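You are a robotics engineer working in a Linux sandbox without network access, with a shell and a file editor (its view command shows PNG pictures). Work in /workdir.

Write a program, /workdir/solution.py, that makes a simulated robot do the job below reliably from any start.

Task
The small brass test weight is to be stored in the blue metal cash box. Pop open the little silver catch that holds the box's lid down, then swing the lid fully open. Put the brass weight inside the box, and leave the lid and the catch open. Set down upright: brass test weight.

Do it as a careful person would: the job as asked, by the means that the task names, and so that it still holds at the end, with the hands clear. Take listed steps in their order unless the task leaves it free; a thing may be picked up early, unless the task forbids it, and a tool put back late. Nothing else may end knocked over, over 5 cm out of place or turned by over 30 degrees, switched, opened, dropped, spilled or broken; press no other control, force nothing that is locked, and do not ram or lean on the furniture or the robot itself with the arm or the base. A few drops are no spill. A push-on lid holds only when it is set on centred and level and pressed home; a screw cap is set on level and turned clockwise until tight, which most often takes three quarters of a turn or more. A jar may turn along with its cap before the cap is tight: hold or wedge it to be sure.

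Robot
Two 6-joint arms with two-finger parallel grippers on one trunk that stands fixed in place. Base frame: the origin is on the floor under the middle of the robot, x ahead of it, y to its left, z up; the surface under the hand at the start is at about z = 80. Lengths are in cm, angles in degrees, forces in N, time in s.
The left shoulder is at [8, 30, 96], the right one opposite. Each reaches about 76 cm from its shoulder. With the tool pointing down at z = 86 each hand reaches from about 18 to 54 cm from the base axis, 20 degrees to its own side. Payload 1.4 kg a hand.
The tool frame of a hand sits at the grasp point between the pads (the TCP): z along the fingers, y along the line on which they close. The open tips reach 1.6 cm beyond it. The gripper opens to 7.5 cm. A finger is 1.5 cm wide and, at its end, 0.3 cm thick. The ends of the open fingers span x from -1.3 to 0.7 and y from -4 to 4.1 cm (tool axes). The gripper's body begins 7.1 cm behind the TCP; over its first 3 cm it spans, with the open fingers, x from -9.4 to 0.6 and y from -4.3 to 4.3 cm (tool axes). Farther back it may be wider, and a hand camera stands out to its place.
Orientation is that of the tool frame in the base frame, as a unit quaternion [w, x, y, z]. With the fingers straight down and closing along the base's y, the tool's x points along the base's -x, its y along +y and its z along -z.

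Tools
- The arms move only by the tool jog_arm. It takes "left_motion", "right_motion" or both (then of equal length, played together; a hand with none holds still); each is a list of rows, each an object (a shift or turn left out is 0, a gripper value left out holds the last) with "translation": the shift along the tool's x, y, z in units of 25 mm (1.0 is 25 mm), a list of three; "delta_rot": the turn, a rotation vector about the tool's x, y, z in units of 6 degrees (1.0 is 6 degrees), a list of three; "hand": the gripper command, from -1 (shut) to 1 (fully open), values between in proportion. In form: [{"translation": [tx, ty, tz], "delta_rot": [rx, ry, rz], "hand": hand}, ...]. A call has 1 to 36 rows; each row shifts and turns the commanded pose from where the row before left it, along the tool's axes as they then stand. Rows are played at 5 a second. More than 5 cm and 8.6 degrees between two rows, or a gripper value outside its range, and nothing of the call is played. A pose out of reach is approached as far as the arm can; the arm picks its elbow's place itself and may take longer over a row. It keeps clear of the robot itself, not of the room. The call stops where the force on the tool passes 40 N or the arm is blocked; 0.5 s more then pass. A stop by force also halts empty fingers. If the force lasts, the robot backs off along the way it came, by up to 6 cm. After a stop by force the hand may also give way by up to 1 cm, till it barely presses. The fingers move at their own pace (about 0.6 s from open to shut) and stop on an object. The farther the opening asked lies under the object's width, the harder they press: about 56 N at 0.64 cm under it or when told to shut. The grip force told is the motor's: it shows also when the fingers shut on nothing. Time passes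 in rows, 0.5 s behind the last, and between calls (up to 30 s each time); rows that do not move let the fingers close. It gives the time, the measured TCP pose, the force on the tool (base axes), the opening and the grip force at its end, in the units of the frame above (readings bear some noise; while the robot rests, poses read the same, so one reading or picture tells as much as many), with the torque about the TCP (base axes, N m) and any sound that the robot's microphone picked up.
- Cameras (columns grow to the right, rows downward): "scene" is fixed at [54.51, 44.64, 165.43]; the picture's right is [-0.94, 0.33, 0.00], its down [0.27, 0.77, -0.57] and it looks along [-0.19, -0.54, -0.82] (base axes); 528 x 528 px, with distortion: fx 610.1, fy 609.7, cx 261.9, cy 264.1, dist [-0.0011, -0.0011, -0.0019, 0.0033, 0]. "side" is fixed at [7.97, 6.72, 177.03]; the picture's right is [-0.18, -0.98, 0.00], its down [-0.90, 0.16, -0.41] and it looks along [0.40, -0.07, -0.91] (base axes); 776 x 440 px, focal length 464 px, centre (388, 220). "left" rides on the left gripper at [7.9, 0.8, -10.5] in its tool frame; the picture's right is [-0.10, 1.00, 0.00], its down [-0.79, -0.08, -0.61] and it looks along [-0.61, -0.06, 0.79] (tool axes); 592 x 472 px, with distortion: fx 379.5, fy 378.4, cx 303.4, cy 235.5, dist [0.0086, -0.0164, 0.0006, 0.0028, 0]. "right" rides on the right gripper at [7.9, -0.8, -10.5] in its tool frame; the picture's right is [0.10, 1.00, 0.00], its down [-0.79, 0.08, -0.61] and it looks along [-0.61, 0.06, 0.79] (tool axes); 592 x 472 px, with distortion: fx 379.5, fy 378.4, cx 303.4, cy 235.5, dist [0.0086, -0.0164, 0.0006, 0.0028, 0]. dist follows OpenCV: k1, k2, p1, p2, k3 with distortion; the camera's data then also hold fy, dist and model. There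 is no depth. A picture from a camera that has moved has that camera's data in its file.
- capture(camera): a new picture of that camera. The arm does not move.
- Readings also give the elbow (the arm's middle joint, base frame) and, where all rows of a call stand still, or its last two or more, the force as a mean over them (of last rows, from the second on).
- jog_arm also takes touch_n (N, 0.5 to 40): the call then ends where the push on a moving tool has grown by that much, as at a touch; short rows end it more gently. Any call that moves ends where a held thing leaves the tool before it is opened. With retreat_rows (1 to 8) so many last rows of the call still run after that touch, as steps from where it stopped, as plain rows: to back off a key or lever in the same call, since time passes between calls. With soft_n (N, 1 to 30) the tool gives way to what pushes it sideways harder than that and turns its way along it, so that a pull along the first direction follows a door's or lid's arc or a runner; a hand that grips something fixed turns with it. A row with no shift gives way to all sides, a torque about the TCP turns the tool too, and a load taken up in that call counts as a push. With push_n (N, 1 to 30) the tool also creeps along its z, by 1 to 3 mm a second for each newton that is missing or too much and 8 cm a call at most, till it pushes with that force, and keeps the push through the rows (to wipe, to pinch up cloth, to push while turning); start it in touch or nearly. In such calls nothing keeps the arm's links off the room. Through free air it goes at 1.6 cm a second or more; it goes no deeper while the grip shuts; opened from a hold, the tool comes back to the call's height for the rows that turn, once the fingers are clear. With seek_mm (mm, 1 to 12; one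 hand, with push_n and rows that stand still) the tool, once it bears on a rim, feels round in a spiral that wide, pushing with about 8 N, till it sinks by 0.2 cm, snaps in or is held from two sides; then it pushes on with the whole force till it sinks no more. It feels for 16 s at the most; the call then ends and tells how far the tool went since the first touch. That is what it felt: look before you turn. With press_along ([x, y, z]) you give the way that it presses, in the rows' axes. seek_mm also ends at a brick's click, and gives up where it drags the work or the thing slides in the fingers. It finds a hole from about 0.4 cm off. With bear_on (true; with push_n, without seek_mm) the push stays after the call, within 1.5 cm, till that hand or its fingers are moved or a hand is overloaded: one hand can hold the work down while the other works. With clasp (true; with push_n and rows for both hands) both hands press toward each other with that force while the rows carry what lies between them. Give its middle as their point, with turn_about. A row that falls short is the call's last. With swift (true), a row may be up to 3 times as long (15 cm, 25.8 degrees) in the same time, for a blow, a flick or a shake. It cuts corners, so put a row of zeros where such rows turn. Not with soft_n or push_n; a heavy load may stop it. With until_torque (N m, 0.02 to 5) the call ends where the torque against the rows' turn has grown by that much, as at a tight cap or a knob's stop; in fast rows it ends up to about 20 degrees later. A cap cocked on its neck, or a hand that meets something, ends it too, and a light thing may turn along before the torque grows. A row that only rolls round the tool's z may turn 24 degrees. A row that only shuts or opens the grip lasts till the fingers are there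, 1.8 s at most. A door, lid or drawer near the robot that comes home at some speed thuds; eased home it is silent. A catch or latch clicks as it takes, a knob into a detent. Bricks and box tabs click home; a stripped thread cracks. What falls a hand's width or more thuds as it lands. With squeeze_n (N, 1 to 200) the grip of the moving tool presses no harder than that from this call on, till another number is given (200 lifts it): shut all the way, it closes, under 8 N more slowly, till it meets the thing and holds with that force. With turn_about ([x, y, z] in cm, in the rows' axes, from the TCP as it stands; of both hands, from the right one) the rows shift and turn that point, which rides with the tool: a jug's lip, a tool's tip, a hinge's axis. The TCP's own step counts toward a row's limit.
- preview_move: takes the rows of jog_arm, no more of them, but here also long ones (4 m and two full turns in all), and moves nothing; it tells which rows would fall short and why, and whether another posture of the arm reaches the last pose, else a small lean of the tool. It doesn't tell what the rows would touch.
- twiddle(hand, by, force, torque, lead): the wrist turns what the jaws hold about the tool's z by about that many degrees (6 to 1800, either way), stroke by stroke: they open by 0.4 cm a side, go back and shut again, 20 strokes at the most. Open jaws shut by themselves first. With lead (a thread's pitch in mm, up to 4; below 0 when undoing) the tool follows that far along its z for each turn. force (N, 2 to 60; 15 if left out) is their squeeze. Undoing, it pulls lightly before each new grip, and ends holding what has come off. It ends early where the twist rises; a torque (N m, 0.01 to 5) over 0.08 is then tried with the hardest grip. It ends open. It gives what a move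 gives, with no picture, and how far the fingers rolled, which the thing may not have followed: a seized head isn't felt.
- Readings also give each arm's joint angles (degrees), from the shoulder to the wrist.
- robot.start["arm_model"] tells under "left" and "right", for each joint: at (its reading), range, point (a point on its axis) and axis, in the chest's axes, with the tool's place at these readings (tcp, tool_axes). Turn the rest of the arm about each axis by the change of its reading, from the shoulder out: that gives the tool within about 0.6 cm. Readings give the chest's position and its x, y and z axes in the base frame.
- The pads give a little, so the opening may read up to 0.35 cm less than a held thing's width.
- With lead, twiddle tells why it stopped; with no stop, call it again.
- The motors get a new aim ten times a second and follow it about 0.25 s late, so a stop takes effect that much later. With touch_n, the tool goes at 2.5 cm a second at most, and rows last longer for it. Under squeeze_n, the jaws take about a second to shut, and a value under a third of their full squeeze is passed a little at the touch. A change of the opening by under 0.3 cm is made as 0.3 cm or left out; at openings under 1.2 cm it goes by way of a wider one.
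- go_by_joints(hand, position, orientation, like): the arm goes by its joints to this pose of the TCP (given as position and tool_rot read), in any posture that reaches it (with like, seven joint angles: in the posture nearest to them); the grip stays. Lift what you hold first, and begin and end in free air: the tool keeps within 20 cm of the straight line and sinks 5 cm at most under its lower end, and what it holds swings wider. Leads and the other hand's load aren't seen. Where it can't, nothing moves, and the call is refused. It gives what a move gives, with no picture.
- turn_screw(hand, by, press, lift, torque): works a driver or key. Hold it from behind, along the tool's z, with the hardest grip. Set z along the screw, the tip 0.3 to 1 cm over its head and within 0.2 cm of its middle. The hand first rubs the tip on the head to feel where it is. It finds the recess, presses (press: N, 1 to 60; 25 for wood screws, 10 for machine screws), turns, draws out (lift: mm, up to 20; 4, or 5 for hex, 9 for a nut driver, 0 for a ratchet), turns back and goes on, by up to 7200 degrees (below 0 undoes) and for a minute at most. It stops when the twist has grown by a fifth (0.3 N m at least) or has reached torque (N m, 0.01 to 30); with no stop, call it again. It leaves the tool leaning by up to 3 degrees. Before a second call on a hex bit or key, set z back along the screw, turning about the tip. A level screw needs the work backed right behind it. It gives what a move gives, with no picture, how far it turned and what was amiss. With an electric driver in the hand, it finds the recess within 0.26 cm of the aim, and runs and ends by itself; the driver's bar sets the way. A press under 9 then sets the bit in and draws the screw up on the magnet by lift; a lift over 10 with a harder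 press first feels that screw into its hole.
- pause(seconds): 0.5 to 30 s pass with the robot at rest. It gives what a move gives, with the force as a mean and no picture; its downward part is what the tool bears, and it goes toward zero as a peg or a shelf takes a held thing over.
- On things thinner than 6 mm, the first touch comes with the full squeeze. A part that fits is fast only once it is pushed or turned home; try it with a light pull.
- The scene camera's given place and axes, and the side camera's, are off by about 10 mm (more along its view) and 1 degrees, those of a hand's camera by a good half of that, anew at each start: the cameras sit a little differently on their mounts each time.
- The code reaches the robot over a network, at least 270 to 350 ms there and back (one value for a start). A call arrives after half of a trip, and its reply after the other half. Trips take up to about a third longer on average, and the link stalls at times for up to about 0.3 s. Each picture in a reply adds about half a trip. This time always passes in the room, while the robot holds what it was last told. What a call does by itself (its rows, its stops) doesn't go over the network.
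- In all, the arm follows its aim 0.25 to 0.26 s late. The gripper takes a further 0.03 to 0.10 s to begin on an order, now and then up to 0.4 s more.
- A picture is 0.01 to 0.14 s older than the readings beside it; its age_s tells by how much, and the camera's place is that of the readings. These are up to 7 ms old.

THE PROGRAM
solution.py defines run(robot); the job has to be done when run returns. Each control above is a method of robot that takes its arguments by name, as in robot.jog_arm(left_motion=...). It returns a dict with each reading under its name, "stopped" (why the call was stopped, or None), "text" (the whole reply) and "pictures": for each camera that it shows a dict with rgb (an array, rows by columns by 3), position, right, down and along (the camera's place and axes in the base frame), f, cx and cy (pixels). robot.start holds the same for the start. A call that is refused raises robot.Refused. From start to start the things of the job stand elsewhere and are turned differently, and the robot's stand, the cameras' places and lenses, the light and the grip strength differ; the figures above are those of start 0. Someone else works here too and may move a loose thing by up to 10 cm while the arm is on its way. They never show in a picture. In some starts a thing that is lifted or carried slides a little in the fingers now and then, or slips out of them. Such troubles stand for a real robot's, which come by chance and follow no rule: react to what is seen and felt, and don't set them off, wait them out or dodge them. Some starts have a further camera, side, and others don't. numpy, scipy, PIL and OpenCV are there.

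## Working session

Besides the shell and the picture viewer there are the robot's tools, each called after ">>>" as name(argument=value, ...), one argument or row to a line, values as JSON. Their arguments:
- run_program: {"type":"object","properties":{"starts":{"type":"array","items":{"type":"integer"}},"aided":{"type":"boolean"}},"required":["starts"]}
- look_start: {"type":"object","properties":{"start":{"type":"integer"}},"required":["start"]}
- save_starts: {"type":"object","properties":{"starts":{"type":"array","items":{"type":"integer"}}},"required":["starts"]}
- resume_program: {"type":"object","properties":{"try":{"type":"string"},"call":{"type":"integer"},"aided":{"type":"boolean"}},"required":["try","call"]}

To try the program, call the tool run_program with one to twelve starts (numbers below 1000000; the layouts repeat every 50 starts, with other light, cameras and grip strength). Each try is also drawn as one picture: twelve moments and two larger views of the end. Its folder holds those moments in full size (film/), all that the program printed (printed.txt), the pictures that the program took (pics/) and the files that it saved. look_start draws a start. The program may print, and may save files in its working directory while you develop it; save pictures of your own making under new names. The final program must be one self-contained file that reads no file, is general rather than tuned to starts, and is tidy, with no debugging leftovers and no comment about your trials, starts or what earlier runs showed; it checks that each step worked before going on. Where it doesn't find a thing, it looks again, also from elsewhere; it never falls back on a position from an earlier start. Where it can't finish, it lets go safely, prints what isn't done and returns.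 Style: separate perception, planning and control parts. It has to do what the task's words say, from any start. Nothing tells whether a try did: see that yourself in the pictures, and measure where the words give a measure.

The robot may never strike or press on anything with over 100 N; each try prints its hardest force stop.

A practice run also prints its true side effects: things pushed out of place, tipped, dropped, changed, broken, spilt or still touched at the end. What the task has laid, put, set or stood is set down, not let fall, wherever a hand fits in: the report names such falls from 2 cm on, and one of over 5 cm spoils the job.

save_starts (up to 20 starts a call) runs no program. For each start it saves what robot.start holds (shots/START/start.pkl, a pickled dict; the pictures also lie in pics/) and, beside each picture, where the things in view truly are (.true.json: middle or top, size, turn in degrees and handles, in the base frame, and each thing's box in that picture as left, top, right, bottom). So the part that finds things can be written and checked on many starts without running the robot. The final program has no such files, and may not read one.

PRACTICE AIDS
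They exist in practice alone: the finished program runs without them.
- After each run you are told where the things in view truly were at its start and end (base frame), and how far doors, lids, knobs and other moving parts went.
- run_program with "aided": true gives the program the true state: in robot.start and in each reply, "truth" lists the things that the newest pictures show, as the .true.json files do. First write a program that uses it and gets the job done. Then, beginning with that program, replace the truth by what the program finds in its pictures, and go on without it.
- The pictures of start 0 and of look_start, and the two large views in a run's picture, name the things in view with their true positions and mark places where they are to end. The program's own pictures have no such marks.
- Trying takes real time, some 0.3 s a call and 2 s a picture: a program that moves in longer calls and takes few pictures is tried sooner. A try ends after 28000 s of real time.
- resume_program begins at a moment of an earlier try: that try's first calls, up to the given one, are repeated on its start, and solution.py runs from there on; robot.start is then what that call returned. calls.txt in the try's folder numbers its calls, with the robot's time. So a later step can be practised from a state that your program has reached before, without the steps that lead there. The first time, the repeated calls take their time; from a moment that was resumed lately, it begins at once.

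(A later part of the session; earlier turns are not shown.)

>>> run_program(
  starts=[38,39,40,41,42,43,44,45,46,47,48,49],
)

```text
start 38: the program ran to its end; ended at 260 s after 144 calls; force stops 0; side effects: none; picture: runs/034_start38/film.png
truly, at the start (base frame, cm): float box catch middle [51.1, 13.0, 85.5], turned to 0.0 degrees (shut 0.0, open 80.0); float box lid middle [52.5, 4.4, 87.9], turned to -0.0 degrees (shut 0.0, open 105.0); brass test weight middle [43.3, 20.6, 83.0], turned 124.0 degrees; float box middle [52.7, 4.2, 83.7], turned -168.0 degrees; label printer middle [74.6, 27.1, 83.6], turned -90.0 degrees; onion key middle [71.5, 49.4, 85.8], slid to -0.0 (shut 0.0, open 0.4); lime key middle [71.5, 54.0, 85.8], slid to -0.0 (shut 0.0, open 0.4); chilli key middle [75.9, 49.4, 85.8], slid to -0.0 (shut 0.0, open 0.4); cucumber key middle [75.9, 54.0, 85.8], slid to -0.0 (shut 0.0, open 0.4)
truly, at the end (base frame, cm): float box catch middle [51.1, 12.8, 84.7], turned to 80.0 degrees (shut 0.0, open 80.0); float box lid middle [54.6, -6.1, 95.8], turned to 105.0 degrees (shut 0.0, open 105.0); brass test weight middle [46.6, 2.8, 83.3], turned 86.0 degrees; float box top [52.4, 3.9, 80.3], turned -167.0 degrees
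truly, parts that move: float box catch turns from 0 (shut) to 80 (open) degrees: 0 at the start, 0 to 80 on the way, 80 at the end; float box lid turns from 0 (shut) to 105 (open) degrees: -0 at the start, -0 to 105 on the way, 105 at the end; onion key slides from 0 (shut) to 4 (open) mm: -0 at the start, -0 to -0 on the way, -0 at the end; lime key slides from 0 (shut) to 4 (open) mm: -0 at the start, -0 to -0 on the way, -0 at the end; chilli key slides from 0 (shut) to 4 (open) mm: -0 at the start, -0 to -0 on the way, -0 at the end; cucumber key slides from 0 (shut) to 4 (open) mm: -0 at the start, -0 to -0 on the way, -0 at the end; avocado key slides from 0 (shut) to 4 (open) mm: -0 at the start, -0 to -0 on the way, -0 at the end; label roll lid turns from 0 (shut) to 105 (open) degrees: -0 at the start, -0 to -0 on the way, -0 at the end
The weight stands in the open box.

start 39: the program ran to its end; ended at 420 s after 200 calls; force stops 0; side effects: none; picture: runs/034_start39/film.png
truly, at the start (base frame, cm): float box catch middle [61.2, -14.6, 85.5], turned to 0.0 degrees (shut 0.0, open 80.0); float box lid middle [52.6, -16.2, 87.9], turned to -0.0 degrees (shut 0.0, open 105.0); brass test weight middle [57.1, 26.2, 83.0], turned 40.0 degrees; float box middle [52.4, -16.5, 83.7], turned 104.0 degrees; print key middle [76.5, 33.0, 85.8], slid to -0.0 (shut 0.0, open 0.4); onion key middle [76.5, 39.4, 85.8], slid to -0.0 (shut 0.0, open 0.4); scale power switch middle [78.8, 25.8, 85.8], turned to -9.0 degrees (shut 9.0, open -9.0); lime key middle [76.5, 44.0, 85.8], slid to -0.0 (shut 0.0, open 0.4); avocado key middle [76.5, 48.6, 85.8], slid to -0.0 (shut 0.0, open 0.4); tare key middle [80.9, 34.0, 85.8], slid to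 -0.0 (shut 0.0, open 0.4); label printer middle [79.6, 17.1, 83.6], turned -90.0 degrees; chilli key middle [80.9, 39.4, 85.8], slid to -0.0 (shut 0.0, open 0.4); cucumber key middle [80.9, 44.0, 85.8], slid to -0.0 (shut 0.0, open 0.4)
truly, at the end (base frame, cm): float box catch middle [58.2, -16.1, 84.7], turned to 80.0 degrees (shut 0.0, open 80.0); float box lid middle [39.1, -18.3, 95.8], turned to 105.0 degrees (shut 0.0, open 105.0); brass test weight middle [48.1, -12.4, 83.3], turned -3.0 degrees; float box top [49.2, -16.8, 80.3], turned 99.0 degrees; float box middle [49.2, -16.8, 83.7], turned 99.0 degrees
truly, parts that move: float box catch turns from 0 (shut) to 80 (open) degrees: 0 at the start, 0 to 80 on the way, 80 at the end; float box lid turns from 0 (shut) to 105 (open) degrees: -0 at the start, -0 to 105 on the way, 105 at the end; print key slides from 0 (shut) to 4 (open) mm: -0 at the start, -0 to -0 on the way, -0 at the end; onion key slides from 0 (shut) to 4 (open) mm: -0 at the start, -0 to -0 on the way, -0 at the end; scale power switch turns from 9 (shut) to -9 (open) degrees: -9 at the start, -9 to -9 on the way, -9 at the end; lime key slides from 0 (shut) to 4 (open) mm: -0 at the start, -0 to -0 on the way, -0 at the end; avocado key slides from 0 (shut) to 4 (open) mm: -0 at the start, -0 to -0 on the way, -0 at the end; tare key slides from 0 (shut) to 4 (open) mm: -0 at the start, -0 to -0 on the way, -0 at the end
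The weight stands in the open box.

start 40: the program ran to its end; ended at 268 s after 145 calls; force stops 0; side effects: none; picture: runs/034_start40/film.png
truly, at the start (base frame, cm): float box catch middle [45.6, -4.5, 85.5], turned to 0.0 degrees (shut 0.0, open 80.0); float box lid middle [51.9, -10.6, 87.9], turned to -0.0 degrees (shut 0.0, open 105.0); brass test weight middle [45.3, 31.8, 83.0], turned -176.0 degrees; float box middle [52.2, -10.6, 83.7], turned -131.0 degrees; print key middle [71.5, 43.0, 85.8], slid to -0.0 (shut 0.0, open 0.4); scale power switch middle [73.8, 35.8, 85.8], turned to -9.0 degrees (shut 9.0, open -9.0); label printer middle [74.6, 27.1, 83.6], turned -90.0 degrees; onion key middle [71.5, 49.4, 85.8], slid to -0.0 (shut 0.0, open 0.4); tare key middle [75.9, 44.0, 85.8], slid to -0.0 (shut 0.0, open 0.4); lime key middle [71.5, 54.0, 85.8], slid to -0.0 (shut 0.0, open 0.4); label roll lid middle [79.5, 27.1, 87.6], turned to -0.0 degrees (shut 0.0, open 105.0); chilli key middle [75.9, 49.4, 85.8], slid to -0.0 (shut 0.0, open 0.4); avocado key middle [71.5, 58.6, 85.8], slid to -0.0 (shut 0.0, open 0.4)
truly, at the end (base frame, cm): float box catch middle [48.0, -3.4, 84.7], turned to 80.0 degrees (shut 0.0, open 80.0); float box lid middle [61.4, -17.1, 95.8], turned to 105.0 degrees (shut 0.0, open 105.0); brass test weight middle [52.6, -10.6, 83.3], turned 123.0 degrees; float box top [54.1, -10.0, 80.3], turned -133.0 degrees
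truly, parts that move: float box catch turns from 0 (shut) to 80 (open) degrees: 0 at the start, 0 to 80 on the way, 80 at the end; float box lid turns from 0 (shut) to 105 (open) degrees: -0 at the start, -0 to 105 on the way, 105 at the end; print key slides from 0 (shut) to 4 (open) mm: -0 at the start, -0 to -0 on the way, -0 at the end; scale power switch turns from 9 (shut) to -9 (open) degrees: -9 at the start, -9 to -9 on the way, -9 at the end; onion key slides from 0 (shut) to 4 (open) mm: -0 at the start, -0 to -0 on the way, -0 at the end; tare key slides from 0 (shut) to 4 (open) mm: -0 at the start, -0 to -0 on the way, -0 at the end; lime key slides from 0 (shut) to 4 (open) mm: -0 at the start, -0 to -0 on the way, -0 at the end; label roll lid turns from 0 (shut) to 105 (open) degrees: -0 at the start, -0 to -0 on the way, -0 at the end
The weight stands in the open box.

start 41: the program ran to its end; ended at 272 s after 146 calls; force stops 0; side effects: none; picture: runs/034_start41/film.png
truly, at the start (base frame, cm): float box catch middle [47.4, 2.6, 85.5], turned to 0.0 degrees (shut 0.0, open 80.0); float box lid middle [47.5, -6.2, 87.9], turned to -0.0 degrees (shut 0.0, open 105.0); brass test weight middle [55.3, 8.6, 83.0], turned -92.0 degrees; float box middle [47.7, -6.4, 83.7], turned -177.0 degrees; print key middle [71.5, 38.0, 85.8], slid to -0.0 (shut 0.0, open 0.4); scale power switch middle [73.8, 30.8, 85.8], turned to -9.0 degrees (shut 9.0, open -9.0); onion key middle [71.5, 44.4, 85.8], slid to -0.0 (shut 0.0, open 0.4); label printer middle [74.6, 22.1, 83.6], turned -90.0 degrees; lime key middle [71.5, 49.0, 85.8], slid to -0.0 (shut 0.0, open 0.4); tare key middle [75.9, 39.0, 85.8], slid to -0.0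 (shut 0.0, open 0.4); chilli key middle [75.9, 44.4, 85.8], slid to -0.0 (shut 0.0, open 0.4); avocado key middle [71.5, 53.6, 85.8], slid to -0.0 (shut 0.0, open 0.4); label roll lid middle [79.5, 22.1, 87.6], turned to -0.0 degrees (shut 0.0, open 105.0); cucumber key middle [75.9, 49.0, 85.8], slid to -0.0 (shut 0.0, open 0.4); tomato key middle [75.9, 53.6, 85.8], slid to -0.0 (shut 0.0, open 0.4)
truly, at the end (base frame, cm): float box catch middle [48.5, 2.3, 84.7], turned to 80.0 degrees (shut 0.0, open 80.0); float box lid middle [48.3, -16.9, 95.8], turned to 105.0 degrees (shut 0.0, open 105.0); brass test weight middle [45.8, -4.8, 83.3], turned -122.0 degrees; float box top [48.1, -6.7, 80.3], turned -178.0 degrees; float box middle [48.1, -6.7, 83.7], turned -178.0 degrees
truly, parts that move: float box catch turns from 0 (shut) to 80 (open) degrees: 0 at the start, 0 to 80 on the way, 80 at the end; float box lid turns from 0 (shut) to 105 (open) degrees: -0 at the start, -0 to 105 on the way, 105 at the end; print key slides from 0 (shut) to 4 (open) mm: -0 at the start, -0 to -0 on the way, -0 at the end; scale power switch turns from 9 (shut) to -9 (open) degrees: -9 at the start, -9 to -9 on the way, -9 at the end; onion key slides from 0 (shut) to 4 (open) mm: -0 at the start, -0 to -0 on the way, -0 at the end; lime key slides from 0 (shut) to 4 (open) mm: -0 at the start, -0 to -0 on the way, -0 at the end; tare key slides from 0 (shut) to 4 (open) mm: -0 at the start, -0 to -0 on the way, -0 at the end; chilli key slides from 0 (shut) to 4 (open) mm: -0 at the start, -0 to -0 on the way, -0 at the end
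The weight stands in the open box.

start 42: the program ran to its end; ended at 318 s after 170 calls; force stops 0; side effects: none; picture: runs/034_start42/film.png
truly, at the start (base frame, cm): float box catch middle [58.6, -20.9, 85.5], turned to 0.0 degrees (shut 0.0, open 80.0); float box lid middle [52.5, -14.6, 87.9], turned to -0.0 degrees (shut 0.0, open 105.0); brass test weight middle [46.5, 19.3, 83.0], turned -165.0 degrees; float box middle [52.2, -14.6, 83.7], turned 47.0 degrees; print key middle [71.5, 33.0, 85.8], slid to -0.0 (shut 0.0, open 0.4); scale power switch middle [73.8, 25.8, 85.8], turned to -9.0 degrees (shut 9.0, open -9.0); tare key middle [75.9, 34.0, 85.8], slid to -0.0 (shut 0.0, open 0.4); label printer middle [74.6, 17.1, 83.6], turned -90.0 degrees; chilli key middle [75.9, 39.4, 85.8], slid to -0.0 (shut 0.0, open 0.4); label roll lid middle [79.5, 17.1, 87.6], turned to -0.0 degrees (shut 0.0, open 105.0)
truly, at the end (base frame, cm): float box catch middle [58.4, -21.2, 84.7], turned to 80.0 degrees (shut 0.0, open 80.0); float box lid middle [44.9, -7.5, 95.8], turned to 105.0 degrees (shut 0.0, open 105.0); brass test weight middle [58.2, -8.7, 83.3], turned -157.0 degrees; float box top [52.3, -14.6, 80.3], turned 47.0 degrees; float box middle [52.3, -14.6, 83.7], turned 47.0 degrees
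truly, parts that move: float box catch turns from 0 (shut) to 80 (open) degrees: 0 at the start, 0 to 80 on the way, 80 at the end; float box lid turns from 0 (shut) to 105 (open) degrees: -0 at the start, -0 to 105 on the way, 105 at the end; print key slides from 0 (shut) to 4 (open) mm: -0 at the start, -0 to -0 on the way, -0 at the end; scale power switch turns from 9 (shut) to -9 (open) degrees: -9 at the start, -9 to -9 on the way, -9 at the end; tare key slides from 0 (shut) to 4 (open) mm: -0 at the start, -0 to -0 on the way, -0 at the end; chilli key slides from 0 (shut) to 4 (open) mm: -0 at the start, -0 to -0 on the way, -0 at the end; label roll lid turns from 0 (shut) to 105 (open) degrees: -0 at the start, -0 to -0 on the way, -0 at the end; onion key slides from 0 (shut) to 4 (open) mm: -0 at the start, -0 to -0 on the way, -0 at the end
A step failed: the fingers have missed their hold on the box.
The weight stands in the open box.

start 43: the program ran to its end; ended at 421 s after 204 calls; force stops 0; side effects: none; picture: runs/034_start43/film.png
truly, at the start (base frame, cm): float box catch middle [64.7, -0.7, 85.5], turned to 0.0 degrees (shut 0.0, open 80.0); float box lid middle [56.4, -3.6, 87.9], turned to -0.0 degrees (shut 0.0, open 105.0); brass test weight middle [51.7, 25.2, 83.0], turned 50.0 degrees; float box middle [56.3, -3.9, 83.7], turned 112.0 degrees; print key middle [71.5, 33.0, 85.8], slid to -0.0 (shut 0.0, open 0.4); onion key middle [71.5, 39.4, 85.8], slid to -0.0 (shut 0.0, open 0.4); scale power switch middle [73.8, 25.8, 85.8], turned to -9.0 degrees (shut 9.0, open -9.0); lime key middle [71.5, 44.0, 85.8], slid to -0.0 (shut 0.0, open 0.4); tare key middle [75.9, 34.0, 85.8], slid to -0.0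 (shut 0.0, open 0.4); label printer middle [74.6, 17.1, 83.6], turned -90.0 degrees; avocado key middle [71.5, 48.6, 85.8], slid to -0.0 (shut 0.0, open 0.4); chilli key middle [75.9, 39.4, 85.8], slid to -0.0 (shut 0.0, open 0.4); label roll lid middle [79.5, 17.1, 87.6], turned to -0.0 degrees (shut 0.0, open 105.0)
truly, at the end (base frame, cm): float box catch middle [63.4, -1.1, 84.7], turned to 79.5 degrees (shut 0.0, open 80.0); float box lid middle [45.6, -8.2, 95.8], turned to 105.0 degrees (shut 0.0, open 105.0); brass test weight middle [52.9, 0.0, 83.3], turned 44.0 degrees; float box top [55.0, -4.2, 80.3], turned 115.0 degrees
truly, parts that move: float box catch turns from 0 (shut) to 80 (open) degrees: 0 at the start, 0 to 80 on the way, 79.5 at the end; float box lid turns from 0 (shut) to 105 (open) degrees: -0 at the start, -0 to 105 on the way, 105 at the end; print key slides from 0 (shut) to 4 (open) mm: -0 at the start, -0 to -0 on the way, -0 at the end; onion key slides from 0 (shut) to 4 (open) mm: -0 at the start, -0 to -0 on the way, -0 at the end; scale power switch turns from 9 (shut) to -9 (open) degrees: -9 at the start, -9 to -9 on the way, -9 at the end; lime key slides from 0 (shut) to 4 (open) mm: -0 at the start, -0 to -0 on the way, -0 at the end; tare key slides from 0 (shut) to 4 (open) mm: -0 at the start, -0 to -0 on the way, -0 at the end; avocado key slides from 0 (shut) to 4 (open) mm: -0 at the start, -0 to -0 on the way, -0 at the end
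The weight stands in the open box.

start 44: the program ran to its end; ended at 265 s after 139 calls; force stops 0; side effects: none; picture: runs/034_start44/film.png
truly, at the start (base frame, cm): float box catch middle [61.1, 10.4, 85.5], turned to 0.0 degrees (shut 0.0, open 80.0); float box lid middle [57.3, 2.5, 87.9], turned to -0.0 degrees (shut 0.0, open 105.0); brass test weight middle [41.4, 35.3, 83.0], turned -142.0 degrees; float box middle [57.4, 2.2, 83.7], turned 157.0 degrees; print key middle [71.5, 43.0, 85.8], slid to -0.0 (shut 0.0, open 0.4); scale power switch middle [73.8, 35.8, 85.8], turned to -9.0 degrees (shut 9.0, open -9.0); label printer middle [74.6, 27.1, 83.6], turned -90.0 degrees; label roll lid middle [79.5, 27.1, 87.6], turned to -0.0 degrees (shut 0.0, open 105.0)
truly, at the end (base frame, cm): float box catch middle [61.4, 10.2, 84.7], turned to 79.4 degrees (shut 0.0, open 80.0); float box lid middle [53.3, -7.2, 95.8], turned to 105.0 degrees (shut 0.0, open 105.0); brass test weight middle [52.7, 3.4, 83.3], turned 91.0 degrees; float box top [57.4, 2.2, 80.3], turned 158.0 degrees
truly, parts that move: float box catch turns from 0 (shut) to 80 (open) degrees: 0 at the start, 0 to 80 on the way, 79.4 at the end; float box lid turns from 0 (shut) to 105 (open) degrees: -0 at the start, -0 to 105 on the way, 105 at the end; print key slides from 0 (shut) to 4 (open) mm: -0 at the start, -0 to -0 on the way, -0 at the end; scale power switch turns from 9 (shut) to -9 (open) degrees: -9 at the start, -9 to -9 on the way, -9 at the end; label roll lid turns from 0 (shut) to 105 (open) degrees: -0 at the start, -0 to -0 on the way, -0 at the end; tare key slides from 0 (shut) to 4 (open) mm: -0 at the start, -0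 to -0 on the way, -0 at the end; onion key slides from 0 (shut) to 4 (open) mm: -0 at the start, -0 to -0 on the way, -0 at the end; dial scale needle turns from -45 (shut) to 390 (open) degrees: 0.2 at the start, 0.2 to 0.2 on the way, 0.2 at the end
The weight stands in the open box.

start 45: the program ran to its end; ended at 373 s after 179 calls; force stops 0; side effects: none; picture: runs/034_start45/film.png
truly, at the start (base frame, cm): float box catch middle [47.7, -22.8, 85.5], turned to 0.0 degrees (shut 0.0, open 80.0); float box lid middle [46.7, -14.1, 87.9], turned to -0.0 degrees (shut 0.0, open 105.0); brass test weight middle [42.4, 21.0, 83.0], turned 121.0 degrees; float box middle [46.5, -13.9, 83.7], turned 9.0 degrees; print key middle [71.5, 38.0, 85.8], slid to -0.0 (shut 0.0, open 0.4); scale power switch middle [73.8, 30.8, 85.8], turned to -9.0 degrees (shut 9.0, open -9.0); onion key middle [71.5, 44.4, 85.8], slid to -0.0 (shut 0.0, open 0.4); label printer middle [74.6, 22.1, 83.6], turned -90.0 degrees; lime key middle [71.5, 49.0, 85.8], slid to -0.0 (shut 0.0, open 0.4); tare key middle [75.9, 39.0, 85.8], slid to -0.0 (shut 0.0, open 0.4); chilli key middle [75.9, 44.4, 85.8], slid to -0.0 (shut 0.0, open 0.4); avocado key middle [71.5, 53.6, 85.8], slid to -0.0 (shut 0.0, open 0.4); label roll lid middle [79.5, 22.1, 87.6], turned to -0.0 degrees (shut 0.0, open 105.0); cucumber key middle [75.9, 49.0, 85.8], slid to -0.0 (shut 0.0, open 0.4); tomato key middle [75.9, 53.6, 85.8], slid to -0.0 (shut 0.0, open 0.4)
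truly, at the end (base frame, cm): float box catch middle [51.3, -22.1, 84.7], turned to 80.0 degrees (shut 0.0, open 80.0); float box lid middle [46.6, -3.5, 95.8], turned to 105.0 degrees (shut 0.0, open 105.0); brass test weight middle [48.8, -15.2, 83.3], turned 160.0 degrees; float box top [49.3, -13.3, 80.3], turned 17.0 degrees; float box middle [49.3, -13.3, 83.7], turned 17.0 degrees
truly, parts that move: float box catch turns from 0 (shut) to 80 (open) degrees: 0 at the start, 0 to 80 on the way, 80 at the end; float box lid turns from 0 (shut) to 105 (open) degrees: -0 at the start, -0 to 105 on the way, 105 at the end; print key slides from 0 (shut) to 4 (open) mm: -0 at the start, -0 to -0 on the way, -0 at the end; scale power switch turns from 9 (shut) to -9 (open) degrees: -9 at the start, -9 to -9 on the way, -9 at the end; onion key slides from 0 (shut) to 4 (open) mm: -0 at the start, -0 to -0 on the way, -0 at the end; lime key slides from 0 (shut) to 4 (open) mm: -0 at the start, -0 to -0 on the way, -0 at the end; tare key slides from 0 (shut) to 4 (open) mm: -0 at the start, -0 to -0 on the way, -0 at the end; chilli key slides from 0 (shut) to 4 (open) mm: -0 at the start, -0 to -0 on the way, -0 at the end
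A step failed: the right arm was stopped: stopped in row 5 (right hand): the held thing left the tool; the commanded pose is now the measured one.
The weight stands in the open box.

start 46: the program ran to its end; ended at 344 s after 173 calls; force stops 0; side effects: none; picture: runs/034_start46/film.png
truly, at the start (base frame, cm): float box catch middle [68.5, 1.3, 85.5], turned to 0.0 degrees (shut 0.0, open 80.0); float box lid middle [62.9, -5.4, 87.9], turned to -0.0 degrees (shut 0.0, open 105.0); brass test weight middle [58.4, 20.0, 83.0], turned 37.0 degrees; float box middle [62.9, -5.7, 83.7], turned 143.0 degrees
truly, at the end (base frame, cm): float box catch middle [64.0, 1.4, 84.7], turned to 79.7 degrees (shut 0.0, open 80.0); float box lid middle [57.6, -16.7, 95.8], turned to 105.0 degrees (shut 0.0, open 105.0); brass test weight middle [55.9, -5.9, 83.3], turned 83.0 degrees; float box top [60.7, -7.0, 80.3], turned 163.0 degrees
truly, parts that move: float box catch turns from 0 (shut) to 80 (open) degrees: 0 at the start, 0 to 80 on the way, 79.7 at the end; float box lid turns from 0 (shut) to 105 (open) degrees: -0 at the start, -0 to 105 on the way, 105 at the end; label roll lid turns from 0 (shut) to 105 (open) degrees: -0 at the start, -0 to -0 on the way, -0 at the end; scale power switch turns from 9 (shut) to -9 (open) degrees: -9 at the start, -9 to -9 on the way, -9 at the end; print key slides from 0 (shut) to 4 (open) mm: -0 at the start, -0 to -0 on the way, -0 at the end; dial scale needle turns from -45 (shut) to 390 (open) degrees: 0.2 at the start, 0.2 to 0.2 on the way, 0.2 at the end; tare key slides from 0 (shut) to 4 (open) mm: -0 at the start, -0 to -0 on the way, -0 at the end; onion key slides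 from 0 (shut) to 4 (open) mm: -0 at the start, -0 to -0 on the way, -0 at the end
The weight stands in the open box.

start 47: the program ran to its end; ended at 317 s after 174 calls; force stops 0; side effects: none; picture: runs/034_start47/film.png
truly, at the start (base frame, cm): float box catch middle [59.4, -21.5, 85.5], turned to 0.0 degrees (shut 0.0, open 80.0); float box lid middle [56.5, -13.2, 87.9], turned to -0.0 degrees (shut 0.0, open 105.0); brass test weight middle [38.6, 11.4, 83.0], turned 174.0 degrees; float box middle [56.2, -13.1, 83.7], turned 23.0 degrees; print key middle [71.5, 33.0, 85.8], slid to -0.0 (shut 0.0, open 0.4); onion key middle [71.5, 39.4, 85.8], slid to -0.0 (shut 0.0, open 0.4); scale power switch middle [73.8, 25.8, 85.8], turned to -9.0 degrees (shut 9.0, open -9.0); lime key middle [71.5, 44.0, 85.8], slid to -0.0 (shut 0.0, open 0.4); tare key middle [75.9, 34.0, 85.8], slid to -0.0 (shut 0.0, open 0.4); avocado key middle [71.5, 48.6, 85.8], slid to -0.0 (shut 0.0, open 0.4); label printer middle [74.6, 17.1, 83.6], turned -90.0 degrees; chilli key middle [75.9, 39.4, 85.8], slid to -0.0 (shut 0.0, open 0.4); cucumber key middle [75.9, 44.0, 85.8], slid to -0.0 (shut 0.0, open 0.4); label roll lid middle [79.5, 17.1, 87.6], turned to -0.0 degrees (shut 0.0, open 105.0)
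truly, at the end (base frame, cm): float box catch middle [59.1, -21.6, 84.7], turned to 80.0 degrees (shut 0.0, open 80.0); float box lid middle [52.5, -3.6, 95.8], turned to 105.0 degrees (shut 0.0, open 105.0); brass test weight middle [53.9, -13.7, 83.3], turned 131.0 degrees; float box top [56.3, -13.1, 80.3], turned 23.0 degrees; float box middle [56.3, -13.1, 83.7], turned 23.0 degrees
truly, parts that move: float box catch turns from 0 (shut) to 80 (open) degrees: 0 at the start, 0 to 80 on the way, 80 at the end; float box lid turns from 0 (shut) to 105 (open) degrees: -0 at the start, -0 to 105 on the way, 105 at the end; print key slides from 0 (shut) to 4 (open) mm: -0 at the start, -0 to -0 on the way, -0 at the end; onion key slides from 0 (shut) to 4 (open) mm: -0 at the start, -0 to -0 on the way, -0 at the end; scale power switch turns from 9 (shut) to -9 (open) degrees: -9 at the start, -9 to -9 on the way, -9 at the end; lime key slides from 0 (shut) to 4 (open) mm: -0 at the start, -0 to -0 on the way, -0 at the end; tare key slides from 0 (shut) to 4 (open) mm: -0 at the start, -0 to -0 on the way, -0 at the end; avocado key slides from 0 (shut) to 4 (open) mm: -0 at the start, -0 to -0 on the way, -0 at the end
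The weight stands in the open box.

start 48: the program ran to its end; ended at 378 s after 217 calls; force stops 0; side effects: none; picture: runs/034_start48/film.png
truly, at the start (base frame, cm): float box catch middle [44.3, -19.4, 85.5], turned to 0.0 degrees (shut 0.0, open 80.0); float box lid middle [44.4, -10.6, 87.9], turned to -0.0 degrees (shut 0.0, open 105.0); brass test weight middle [50.5, 7.4, 83.0], turned -63.0 degrees; float box middle [44.2, -10.4, 83.7], turned 2.0 degrees; print key middle [71.5, 38.0, 85.8], slid to -0.0 (shut 0.0, open 0.4); scale power switch middle [73.8, 30.8, 85.8], turned to -9.0 degrees (shut 9.0, open -9.0); onion key middle [71.5, 44.4, 85.8], slid to -0.0 (shut 0.0, open 0.4); label printer middle [74.6, 22.1, 83.6], turned -90.0 degrees; lime key middle [71.5, 49.0, 85.8], slid to -0.0 (shut 0.0, open 0.4); tare key middle [75.9, 39.0, 85.8], slid to -0.0 (shut 0.0, open 0.4); chilli key middle [75.9, 44.4, 85.8], slid to -0.0 (shut 0.0, open 0.4); avocado key middle [71.5, 53.6, 85.8], slid to -0.0 (shut 0.0, open 0.4); label roll lid middle [79.5, 22.1, 87.6], turned to -0.0 degrees (shut 0.0, open 105.0); cucumber key middle [75.9, 49.0, 85.8], slid to -0.0 (shut 0.0, open 0.4); tomato key middle [75.9, 53.6, 85.8], slid to -0.0 (shut 0.0, open 0.4)
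truly, at the end (base frame, cm): float box catch middle [44.3, -18.8, 84.7], turned to 80.0 degrees (shut 0.0, open 80.0); float box lid middle [44.1, 0.4, 95.8], turned to 105.0 degrees (shut 0.0, open 105.0); brass test weight middle [36.4, -9.5, 83.3], turned 2.0 degrees; float box top [44.5, -9.8, 80.3], turned 3.0 degrees; float box middle [44.5, -9.8, 83.7], turned 3.0 degrees
truly, parts that move: float box catch turns from 0 (shut) to 80 (open) degrees: 0 at the start, 0 to 80 on the way, 80 at the end; float box lid turns from 0 (shut) to 105 (open) degrees: -0 at the start, -0 to 105 on the way, 105 at the end; print key slides from 0 (shut) to 4 (open) mm: -0 at the start, -0 to -0 on the way, -0 at the end; scale power switch turns from 9 (shut) to -9 (open) degrees: -9 at the start, -9 to -9 on the way, -9 at the end; onion key slides from 0 (shut) to 4 (open) mm: -0 at the start, -0 to -0 on the way, -0 at the end; lime key slides from 0 (shut) to 4 (open) mm: -0 at the start, -0 to -0 on the way, -0 at the end; tare key slides from 0 (shut) to 4 (open) mm: -0 at the start, -0 to -0 on the way, -0 at the end; chilli key slides from 0 (shut) to 4 (open) mm: -0 at the start, -0 to -0 on the way, -0 at the end
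The weight stands in the open box.

start 49: the program ran to its end; ended at 269 s after 146 calls; force stops 0; side effects: none; picture: runs/034_start49/film.png
truly, at the start (base frame, cm): float box catch middle [51.4, 9.0, 85.5], turned to 0.0 degrees (shut 0.0, open 80.0); float box lid middle [51.7, 0.2, 87.9], turned to -0.0 degrees (shut 0.0, open 105.0); brass test weight middle [44.3, 23.9, 83.0], turned 92.0 degrees; print key middle [66.5, 38.0, 85.8], slid to -0.0 (shut 0.0, open 0.4); scale power switch middle [68.8, 30.8, 85.8], turned to -9.0 degrees (shut 9.0, open -9.0); onion key middle [66.5, 44.4, 85.8], slid to -0.0 (shut 0.0, open 0.4); label printer middle [69.6, 22.1, 83.6], turned -90.0 degrees; tare key middle [70.9, 39.0, 85.8], slid to -0.0 (shut 0.0, open 0.4); float box middle [51.9, 0.0, 83.7], turned -175.0 degrees; lime key middle [66.5, 49.0, 85.8], slid to -0.0 (shut 0.0, open 0.4); chilli key middle [70.9, 44.4, 85.8], slid to -0.0 (shut 0.0, open 0.4); label roll lid middle [74.5, 22.1, 87.6], turned to -0.0 degrees (shut 0.0, open 105.0); avocado key middle [66.5, 53.6, 85.8], slid to -0.0 (shut 0.0, open 0.4); cucumber key middle [70.9, 49.0, 85.8], slid to -0.0 (shut 0.0, open 0.4); tomato key middle [70.9, 53.6, 85.8], slid to -0.0 (shut 0.0, open 0.4); bruised tomato middle [75.5, 4.8, 83.0], turned -90.0 degrees
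truly, at the end (base frame, cm): float box catch middle [51.6, 8.5, 84.7], turned to 79.2 degrees (shut 0.0, open 80.0); float box lid middle [52.2, -10.7, 95.8], turned to 105.0 degrees (shut 0.0, open 105.0); brass test weight middle [47.5, 0.8, 83.3], turned -42.0 degrees; float box top [51.6, -0.5, 80.3], turned -175.0 degrees; onion key middle [66.5, 44.4, 85.8], slid to -0.0 (shut 0.0, open 0.4); print key middle [66.5, 38.0, 85.8], slid to -0.0 (shut 0.0, open 0.4); lime key middle [66.5, 49.0, 85.8], slid to -0.0 (shut 0.0, open 0.4); avocado key middle [66.5, 53.6, 85.8], slid to -0.0 (shut 0.0, open 0.4); scale power switch middle [68.8, 30.8, 85.8], turned to -9.0 degrees (shut 9.0, open -9.0)
truly, parts that move: float box catch turns from 0 (shut) to 80 (open) degrees: 0 at the start, 0 to 80 on the way, 79.2 at the end; float box lid turns from 0 (shut) to 105 (open) degrees: -0 at the start, -0 to 105 on the way, 105 at the end; print key slides from 0 (shut) to 4 (open) mm: -0 at the start, -0 to -0 on the way, -0 at the end; scale power switch turns from 9 (shut) to -9 (open) degrees: -9 at the start, -9 to -9 on the way, -9 at the end; onion key slides from 0 (shut) to 4 (open) mm: -0 at the start, -0 to -0 on the way, -0 at the end; tare key slides from 0 (shut) to 4 (open) mm: -0 at the start, -0 to -0 on the way, -0 at the end; lime key slides from 0 (shut) to 4 (open) mm: -0 at the start, -0 to -0 on the way, -0 at the end; chilli key slides from 0 (shut) to 4 (open) mm: -0 at the start, -0 to -0 on the way, -0 at the end
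The weight stands in the open box.
```

```bash
cd /workdir && python3 -c "
from PIL import Image, ImageDraw
import glob
W=Image.new('RGB',(4*400,3*400))
for i,s in enumerate(range(38,50)):
    f=sorted(glob.glob(f'runs/034_start{s}/film/*.png'))[-1]
    im=Image.open(f).convert('RGB').resize((400,400));ImageDraw.Draw(im).text((5,5),str(s),fill='yellow')
    W.paste(im,(i%4*400,i//4*400))
W.save('v/a.png')
"; cat runs/034_start45/calls.txt | tr '\n' ';' | sed 's/ s jog_arm/j/g; s/ s capture/C/g'; echo; ls runs/034_start45/pics/*.png | xargs -n1 basename | tr '\n' ' '
```

```text
1 3.5j;2 3.9C;3 6.4j;4 6.8C;5 10.1j;6 10.5C;7 13.1j;8 13.6C;9 14.6C;10 15.2C;11 18.9C;12 19.6C;13 20.2C;14 20.9C;15 32.6j;16 39.8j;17 40.3C;18 47.7j;19 48.0C;20 50.4j;21 50.8C;22 52.4j;23 53.5j;24 54.6j;25 55.7j;26 56.8j;27 57.8j;28 58.9j;29 60.0j;30 61.2j;31 62.4j;32 63.5j;33 64.7j;34 65.7j;35 66.8j;36 67.9j;37 70.5j;38 72.3j;39 75.1j;40 75.5C;41 82.0j;42 82.4C;43 84.9j;44 85.3C;45 87.1j;46 88.3j;47 89.4j;48 90.5j;49 91.5j;50 92.7j;51 93.8j;52 95.2j;53 96.3j;54 97.4j;55 98.5j;56 99.6j;57 100.8j;58 101.9j;59 103.0j;60 104.1j;61 105.2j;62 106.3j;63 107.4j;64 109.9j;65 111.8j;66 115.6j;67 115.9C;68 121.2j;69 126.4j;70 126.8C;71 129.2j;72 129.6C;73 131.4j;74 132.4j;75 133.5j;76 134.6j;77 135.7j;78 136.8j;79 137.9j;80 139.3j;81 141.0j;82 142.9j;83 144.1j;84 145.8j;85 147.7j;86 149.4j;87 151.1j;88 152.8j;89 154.3j;90 155.8j;91 157.3j;92 158.9j;93 160.0j;94 161.1j;95 162.4j;96 163.7j;97 165.2j;98 168.3j;99 168.7C;100 177.0j;101 177.4C;102 178.0C;103 192.9C;104 193.5C;105 203.3j;106 203.7C;107 205.7j;108 215.0j;109 216.5j;110 216.9C;111 218.8j;112 219.2C;113 228.5j;114 230.2j;115 237.8j;116 238.4C;117 241.0j;118 241.4C;119 242.9j;120 244.1j;121 245.2j;122 246.4j;123 247.5j;124 249.8j;125 251.3j;126 253.6j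;127 254.9j;128 256.4j;129 258.4j;130 258.8C;131 259.4C;132 281.0j;133 281.4C;134 282.0C;135 296.3C;136 297.0C;137 301.3j;138 308.4j;139 308.8C;140 311.4j;141 311.8C;142 313.6j;143 314.7j;144 315.8j;145 316.9j;146 318.0j;147 320.5j;148 322.2j;149 323.8j;150 325.3j;151 326.6j;152 328.1j;153 329.5j;154 331.0j;155 331.4C;156 340.0j;157 341.1j;158 341.4C;159 342.5C;160 344.5j;161 346.4j;162 348.1j;163 349.2j;164 350.3j;165 351.4j;166 352.6j;167 353.8j;168 354.8j;169 355.9j;170 357.0j;171 358.1j;172 359.2j;173 360.5j;174 362.6j;175 365.9j;176 366.4C;177 372.1j;178 372.5C;179 373.1C;
000_left.png 000_right.png 000_scene.png 000_side.png 002_left.png 005_left.png 007_right.png 010_right.png 011_scene.png 012_side.png 013_scene.png 014_side.png 015_scene.png 016_side.png 021_right.png 024_right.png 026_right.png 049_right.png 052_right.png 054_right.png 082_right.png 087_right.png 089_right.png 121_right.png 123_scene.png 124_side.png 125_scene.png 126_side.png 129_left.png 134_left.png 136_left.png 141_right.png 144_right.png 157_scene.png 158_side.png 161_scene.png 162_side.png 163_scene.png 164_side.png 167_right.png 169_right.png 185_right.png 188_right.png 189_right.png 207_right.png 210_scene.png 211_side.png 
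```

View /workdir/v/a.png

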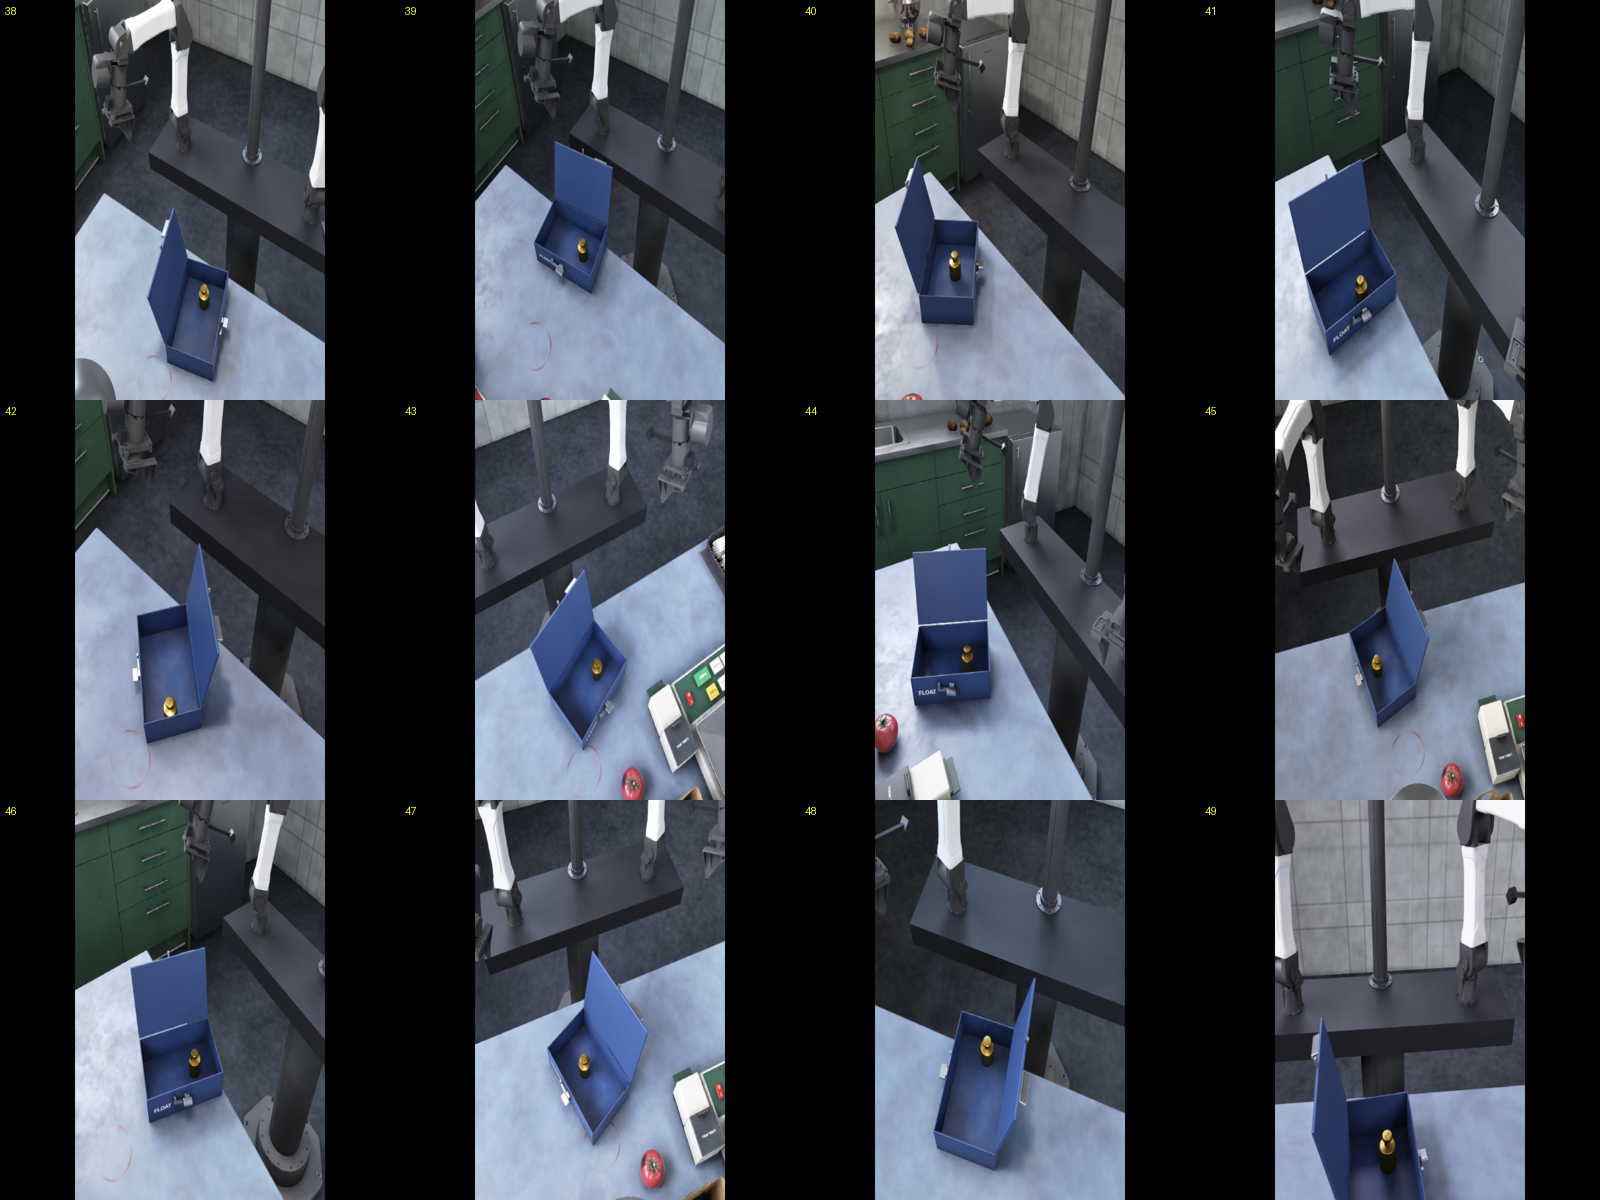

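View /workdir/runs/034_start45/film.png

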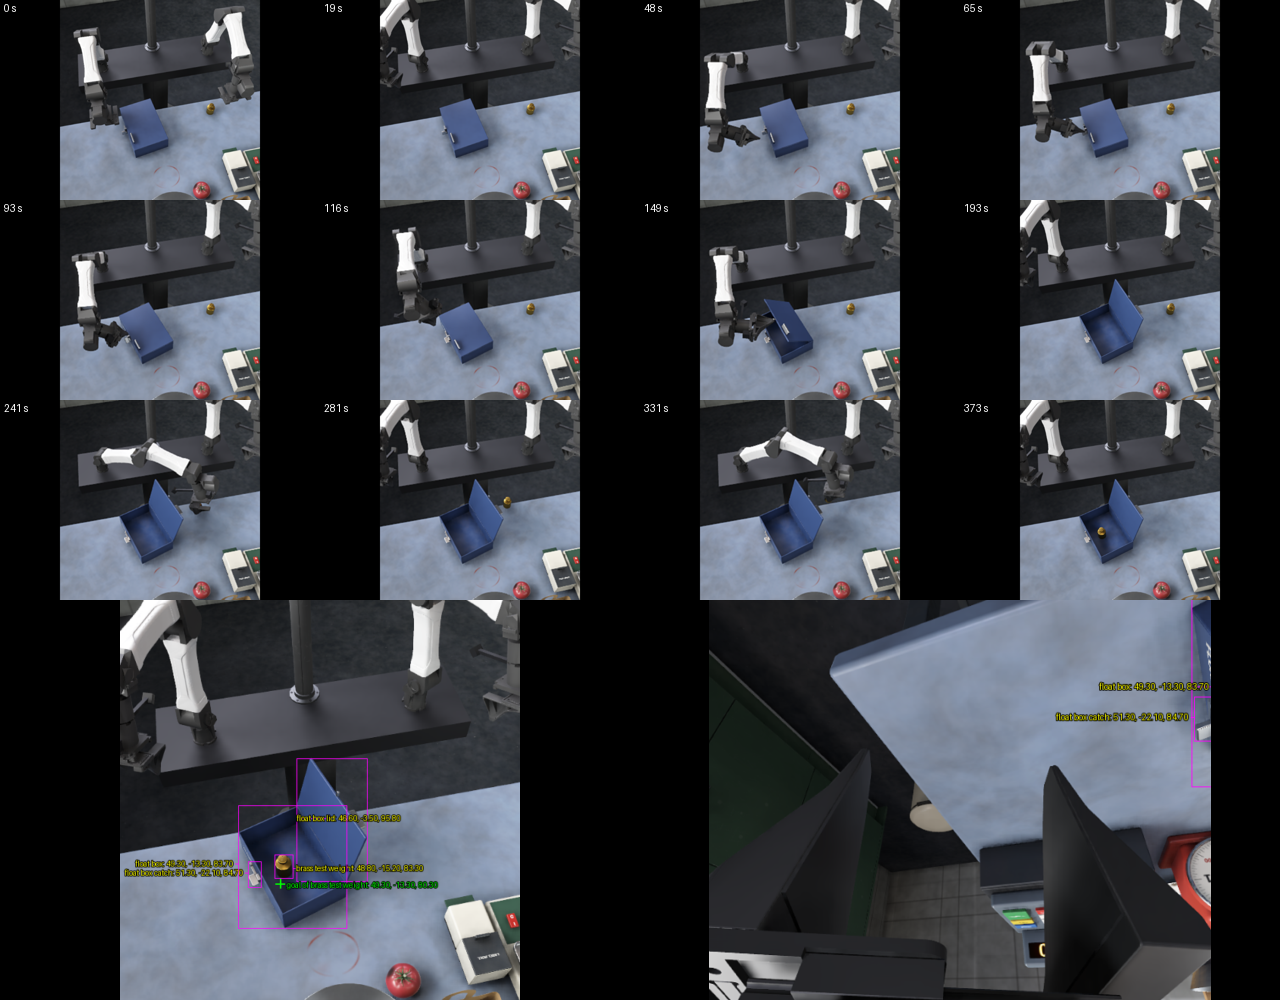

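```bash
cd /workdir && md5sum solution.py runs/034_start49/solution.py; for s in $(seq 38 49); do ls runs/034_start$s/pics/000_side.png >/dev/null 2>&1 || echo "no side camera: $s"; done; for d in runs/*; do [ -d $d/pics ] && [ -f $d/pics/000_scene.png ] && [ ! -f $d/pics/000_side.png ] && echo -n "$d "; done; echo; sed -n 1,24p solution.py; grep -n "#" solution.py | grep -v "# ====\|# ----" | cut -c1-150; grep -n "print(\|\.load(\|imread\|imwrite\|[^_]open(" solution.py
```

```text
c62940965dc204b8939f812092cb1fc7  solution.py
c62940965dc204b8939f812092cb1fc7  runs/034_start49/solution.py

"""Opens the cash box's catch and lid and stands the brass test weight inside it.

The file has four parts: geometry (frames and shapes), perception, planning and control.
Lengths are in cm and angles in degrees. The box frame has its origin under the middle of the
box, x to the right of someone who faces the catch, y toward the hinge and z up.
"""
import copy
import itertools
import math

import cv2
import numpy as np
from scipy.ndimage import map_coordinates
from scipy.spatial.distance import cdist
from scipy.spatial.transform import Rotation

# ======================================================================================
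# Geometry
# ======================================================================================

SIDES = ("left", "right")
X, Y, Z = np.eye(3)


18:# Geometry
200:# The weight's body, neck and knob, each as rings of a radius at a height.
243:# Sections through a finger: z, then the x of its slanted side, then its thickness.
370:# Perception
374:# Nearer than this to the robot's axis there is only the robot itself.
376:# One finger's outline as its hand camera sees it, from the pad's plane: back edge, then slanted edge.
1095:# Planning
1301:    # Of each part, only this range of y counts: a finger that merely grazes a part slides off it.
1671:# Poses of the tool in the weight's frame: with the pads on its body, or on its knob for the longest reach.
1675:# How high the weight is lifted straight up at first, and in all on the counter and in the box.
1799:    # Pulls and turns that keep the box near its home, then some that have to be undone, each with its cost.
1949:# Control
1967:    # How far friction makes each joint trail its command as a rule, and how far it may be driven against a load.
2137:# Up to this tilt in the fingers, the weight rights itself as it is set down.
2606:        print(f"A step failed: {trouble}.")
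2619:    print("; ".join(job.left_undone()) or "The weight stands in the open box.")
```

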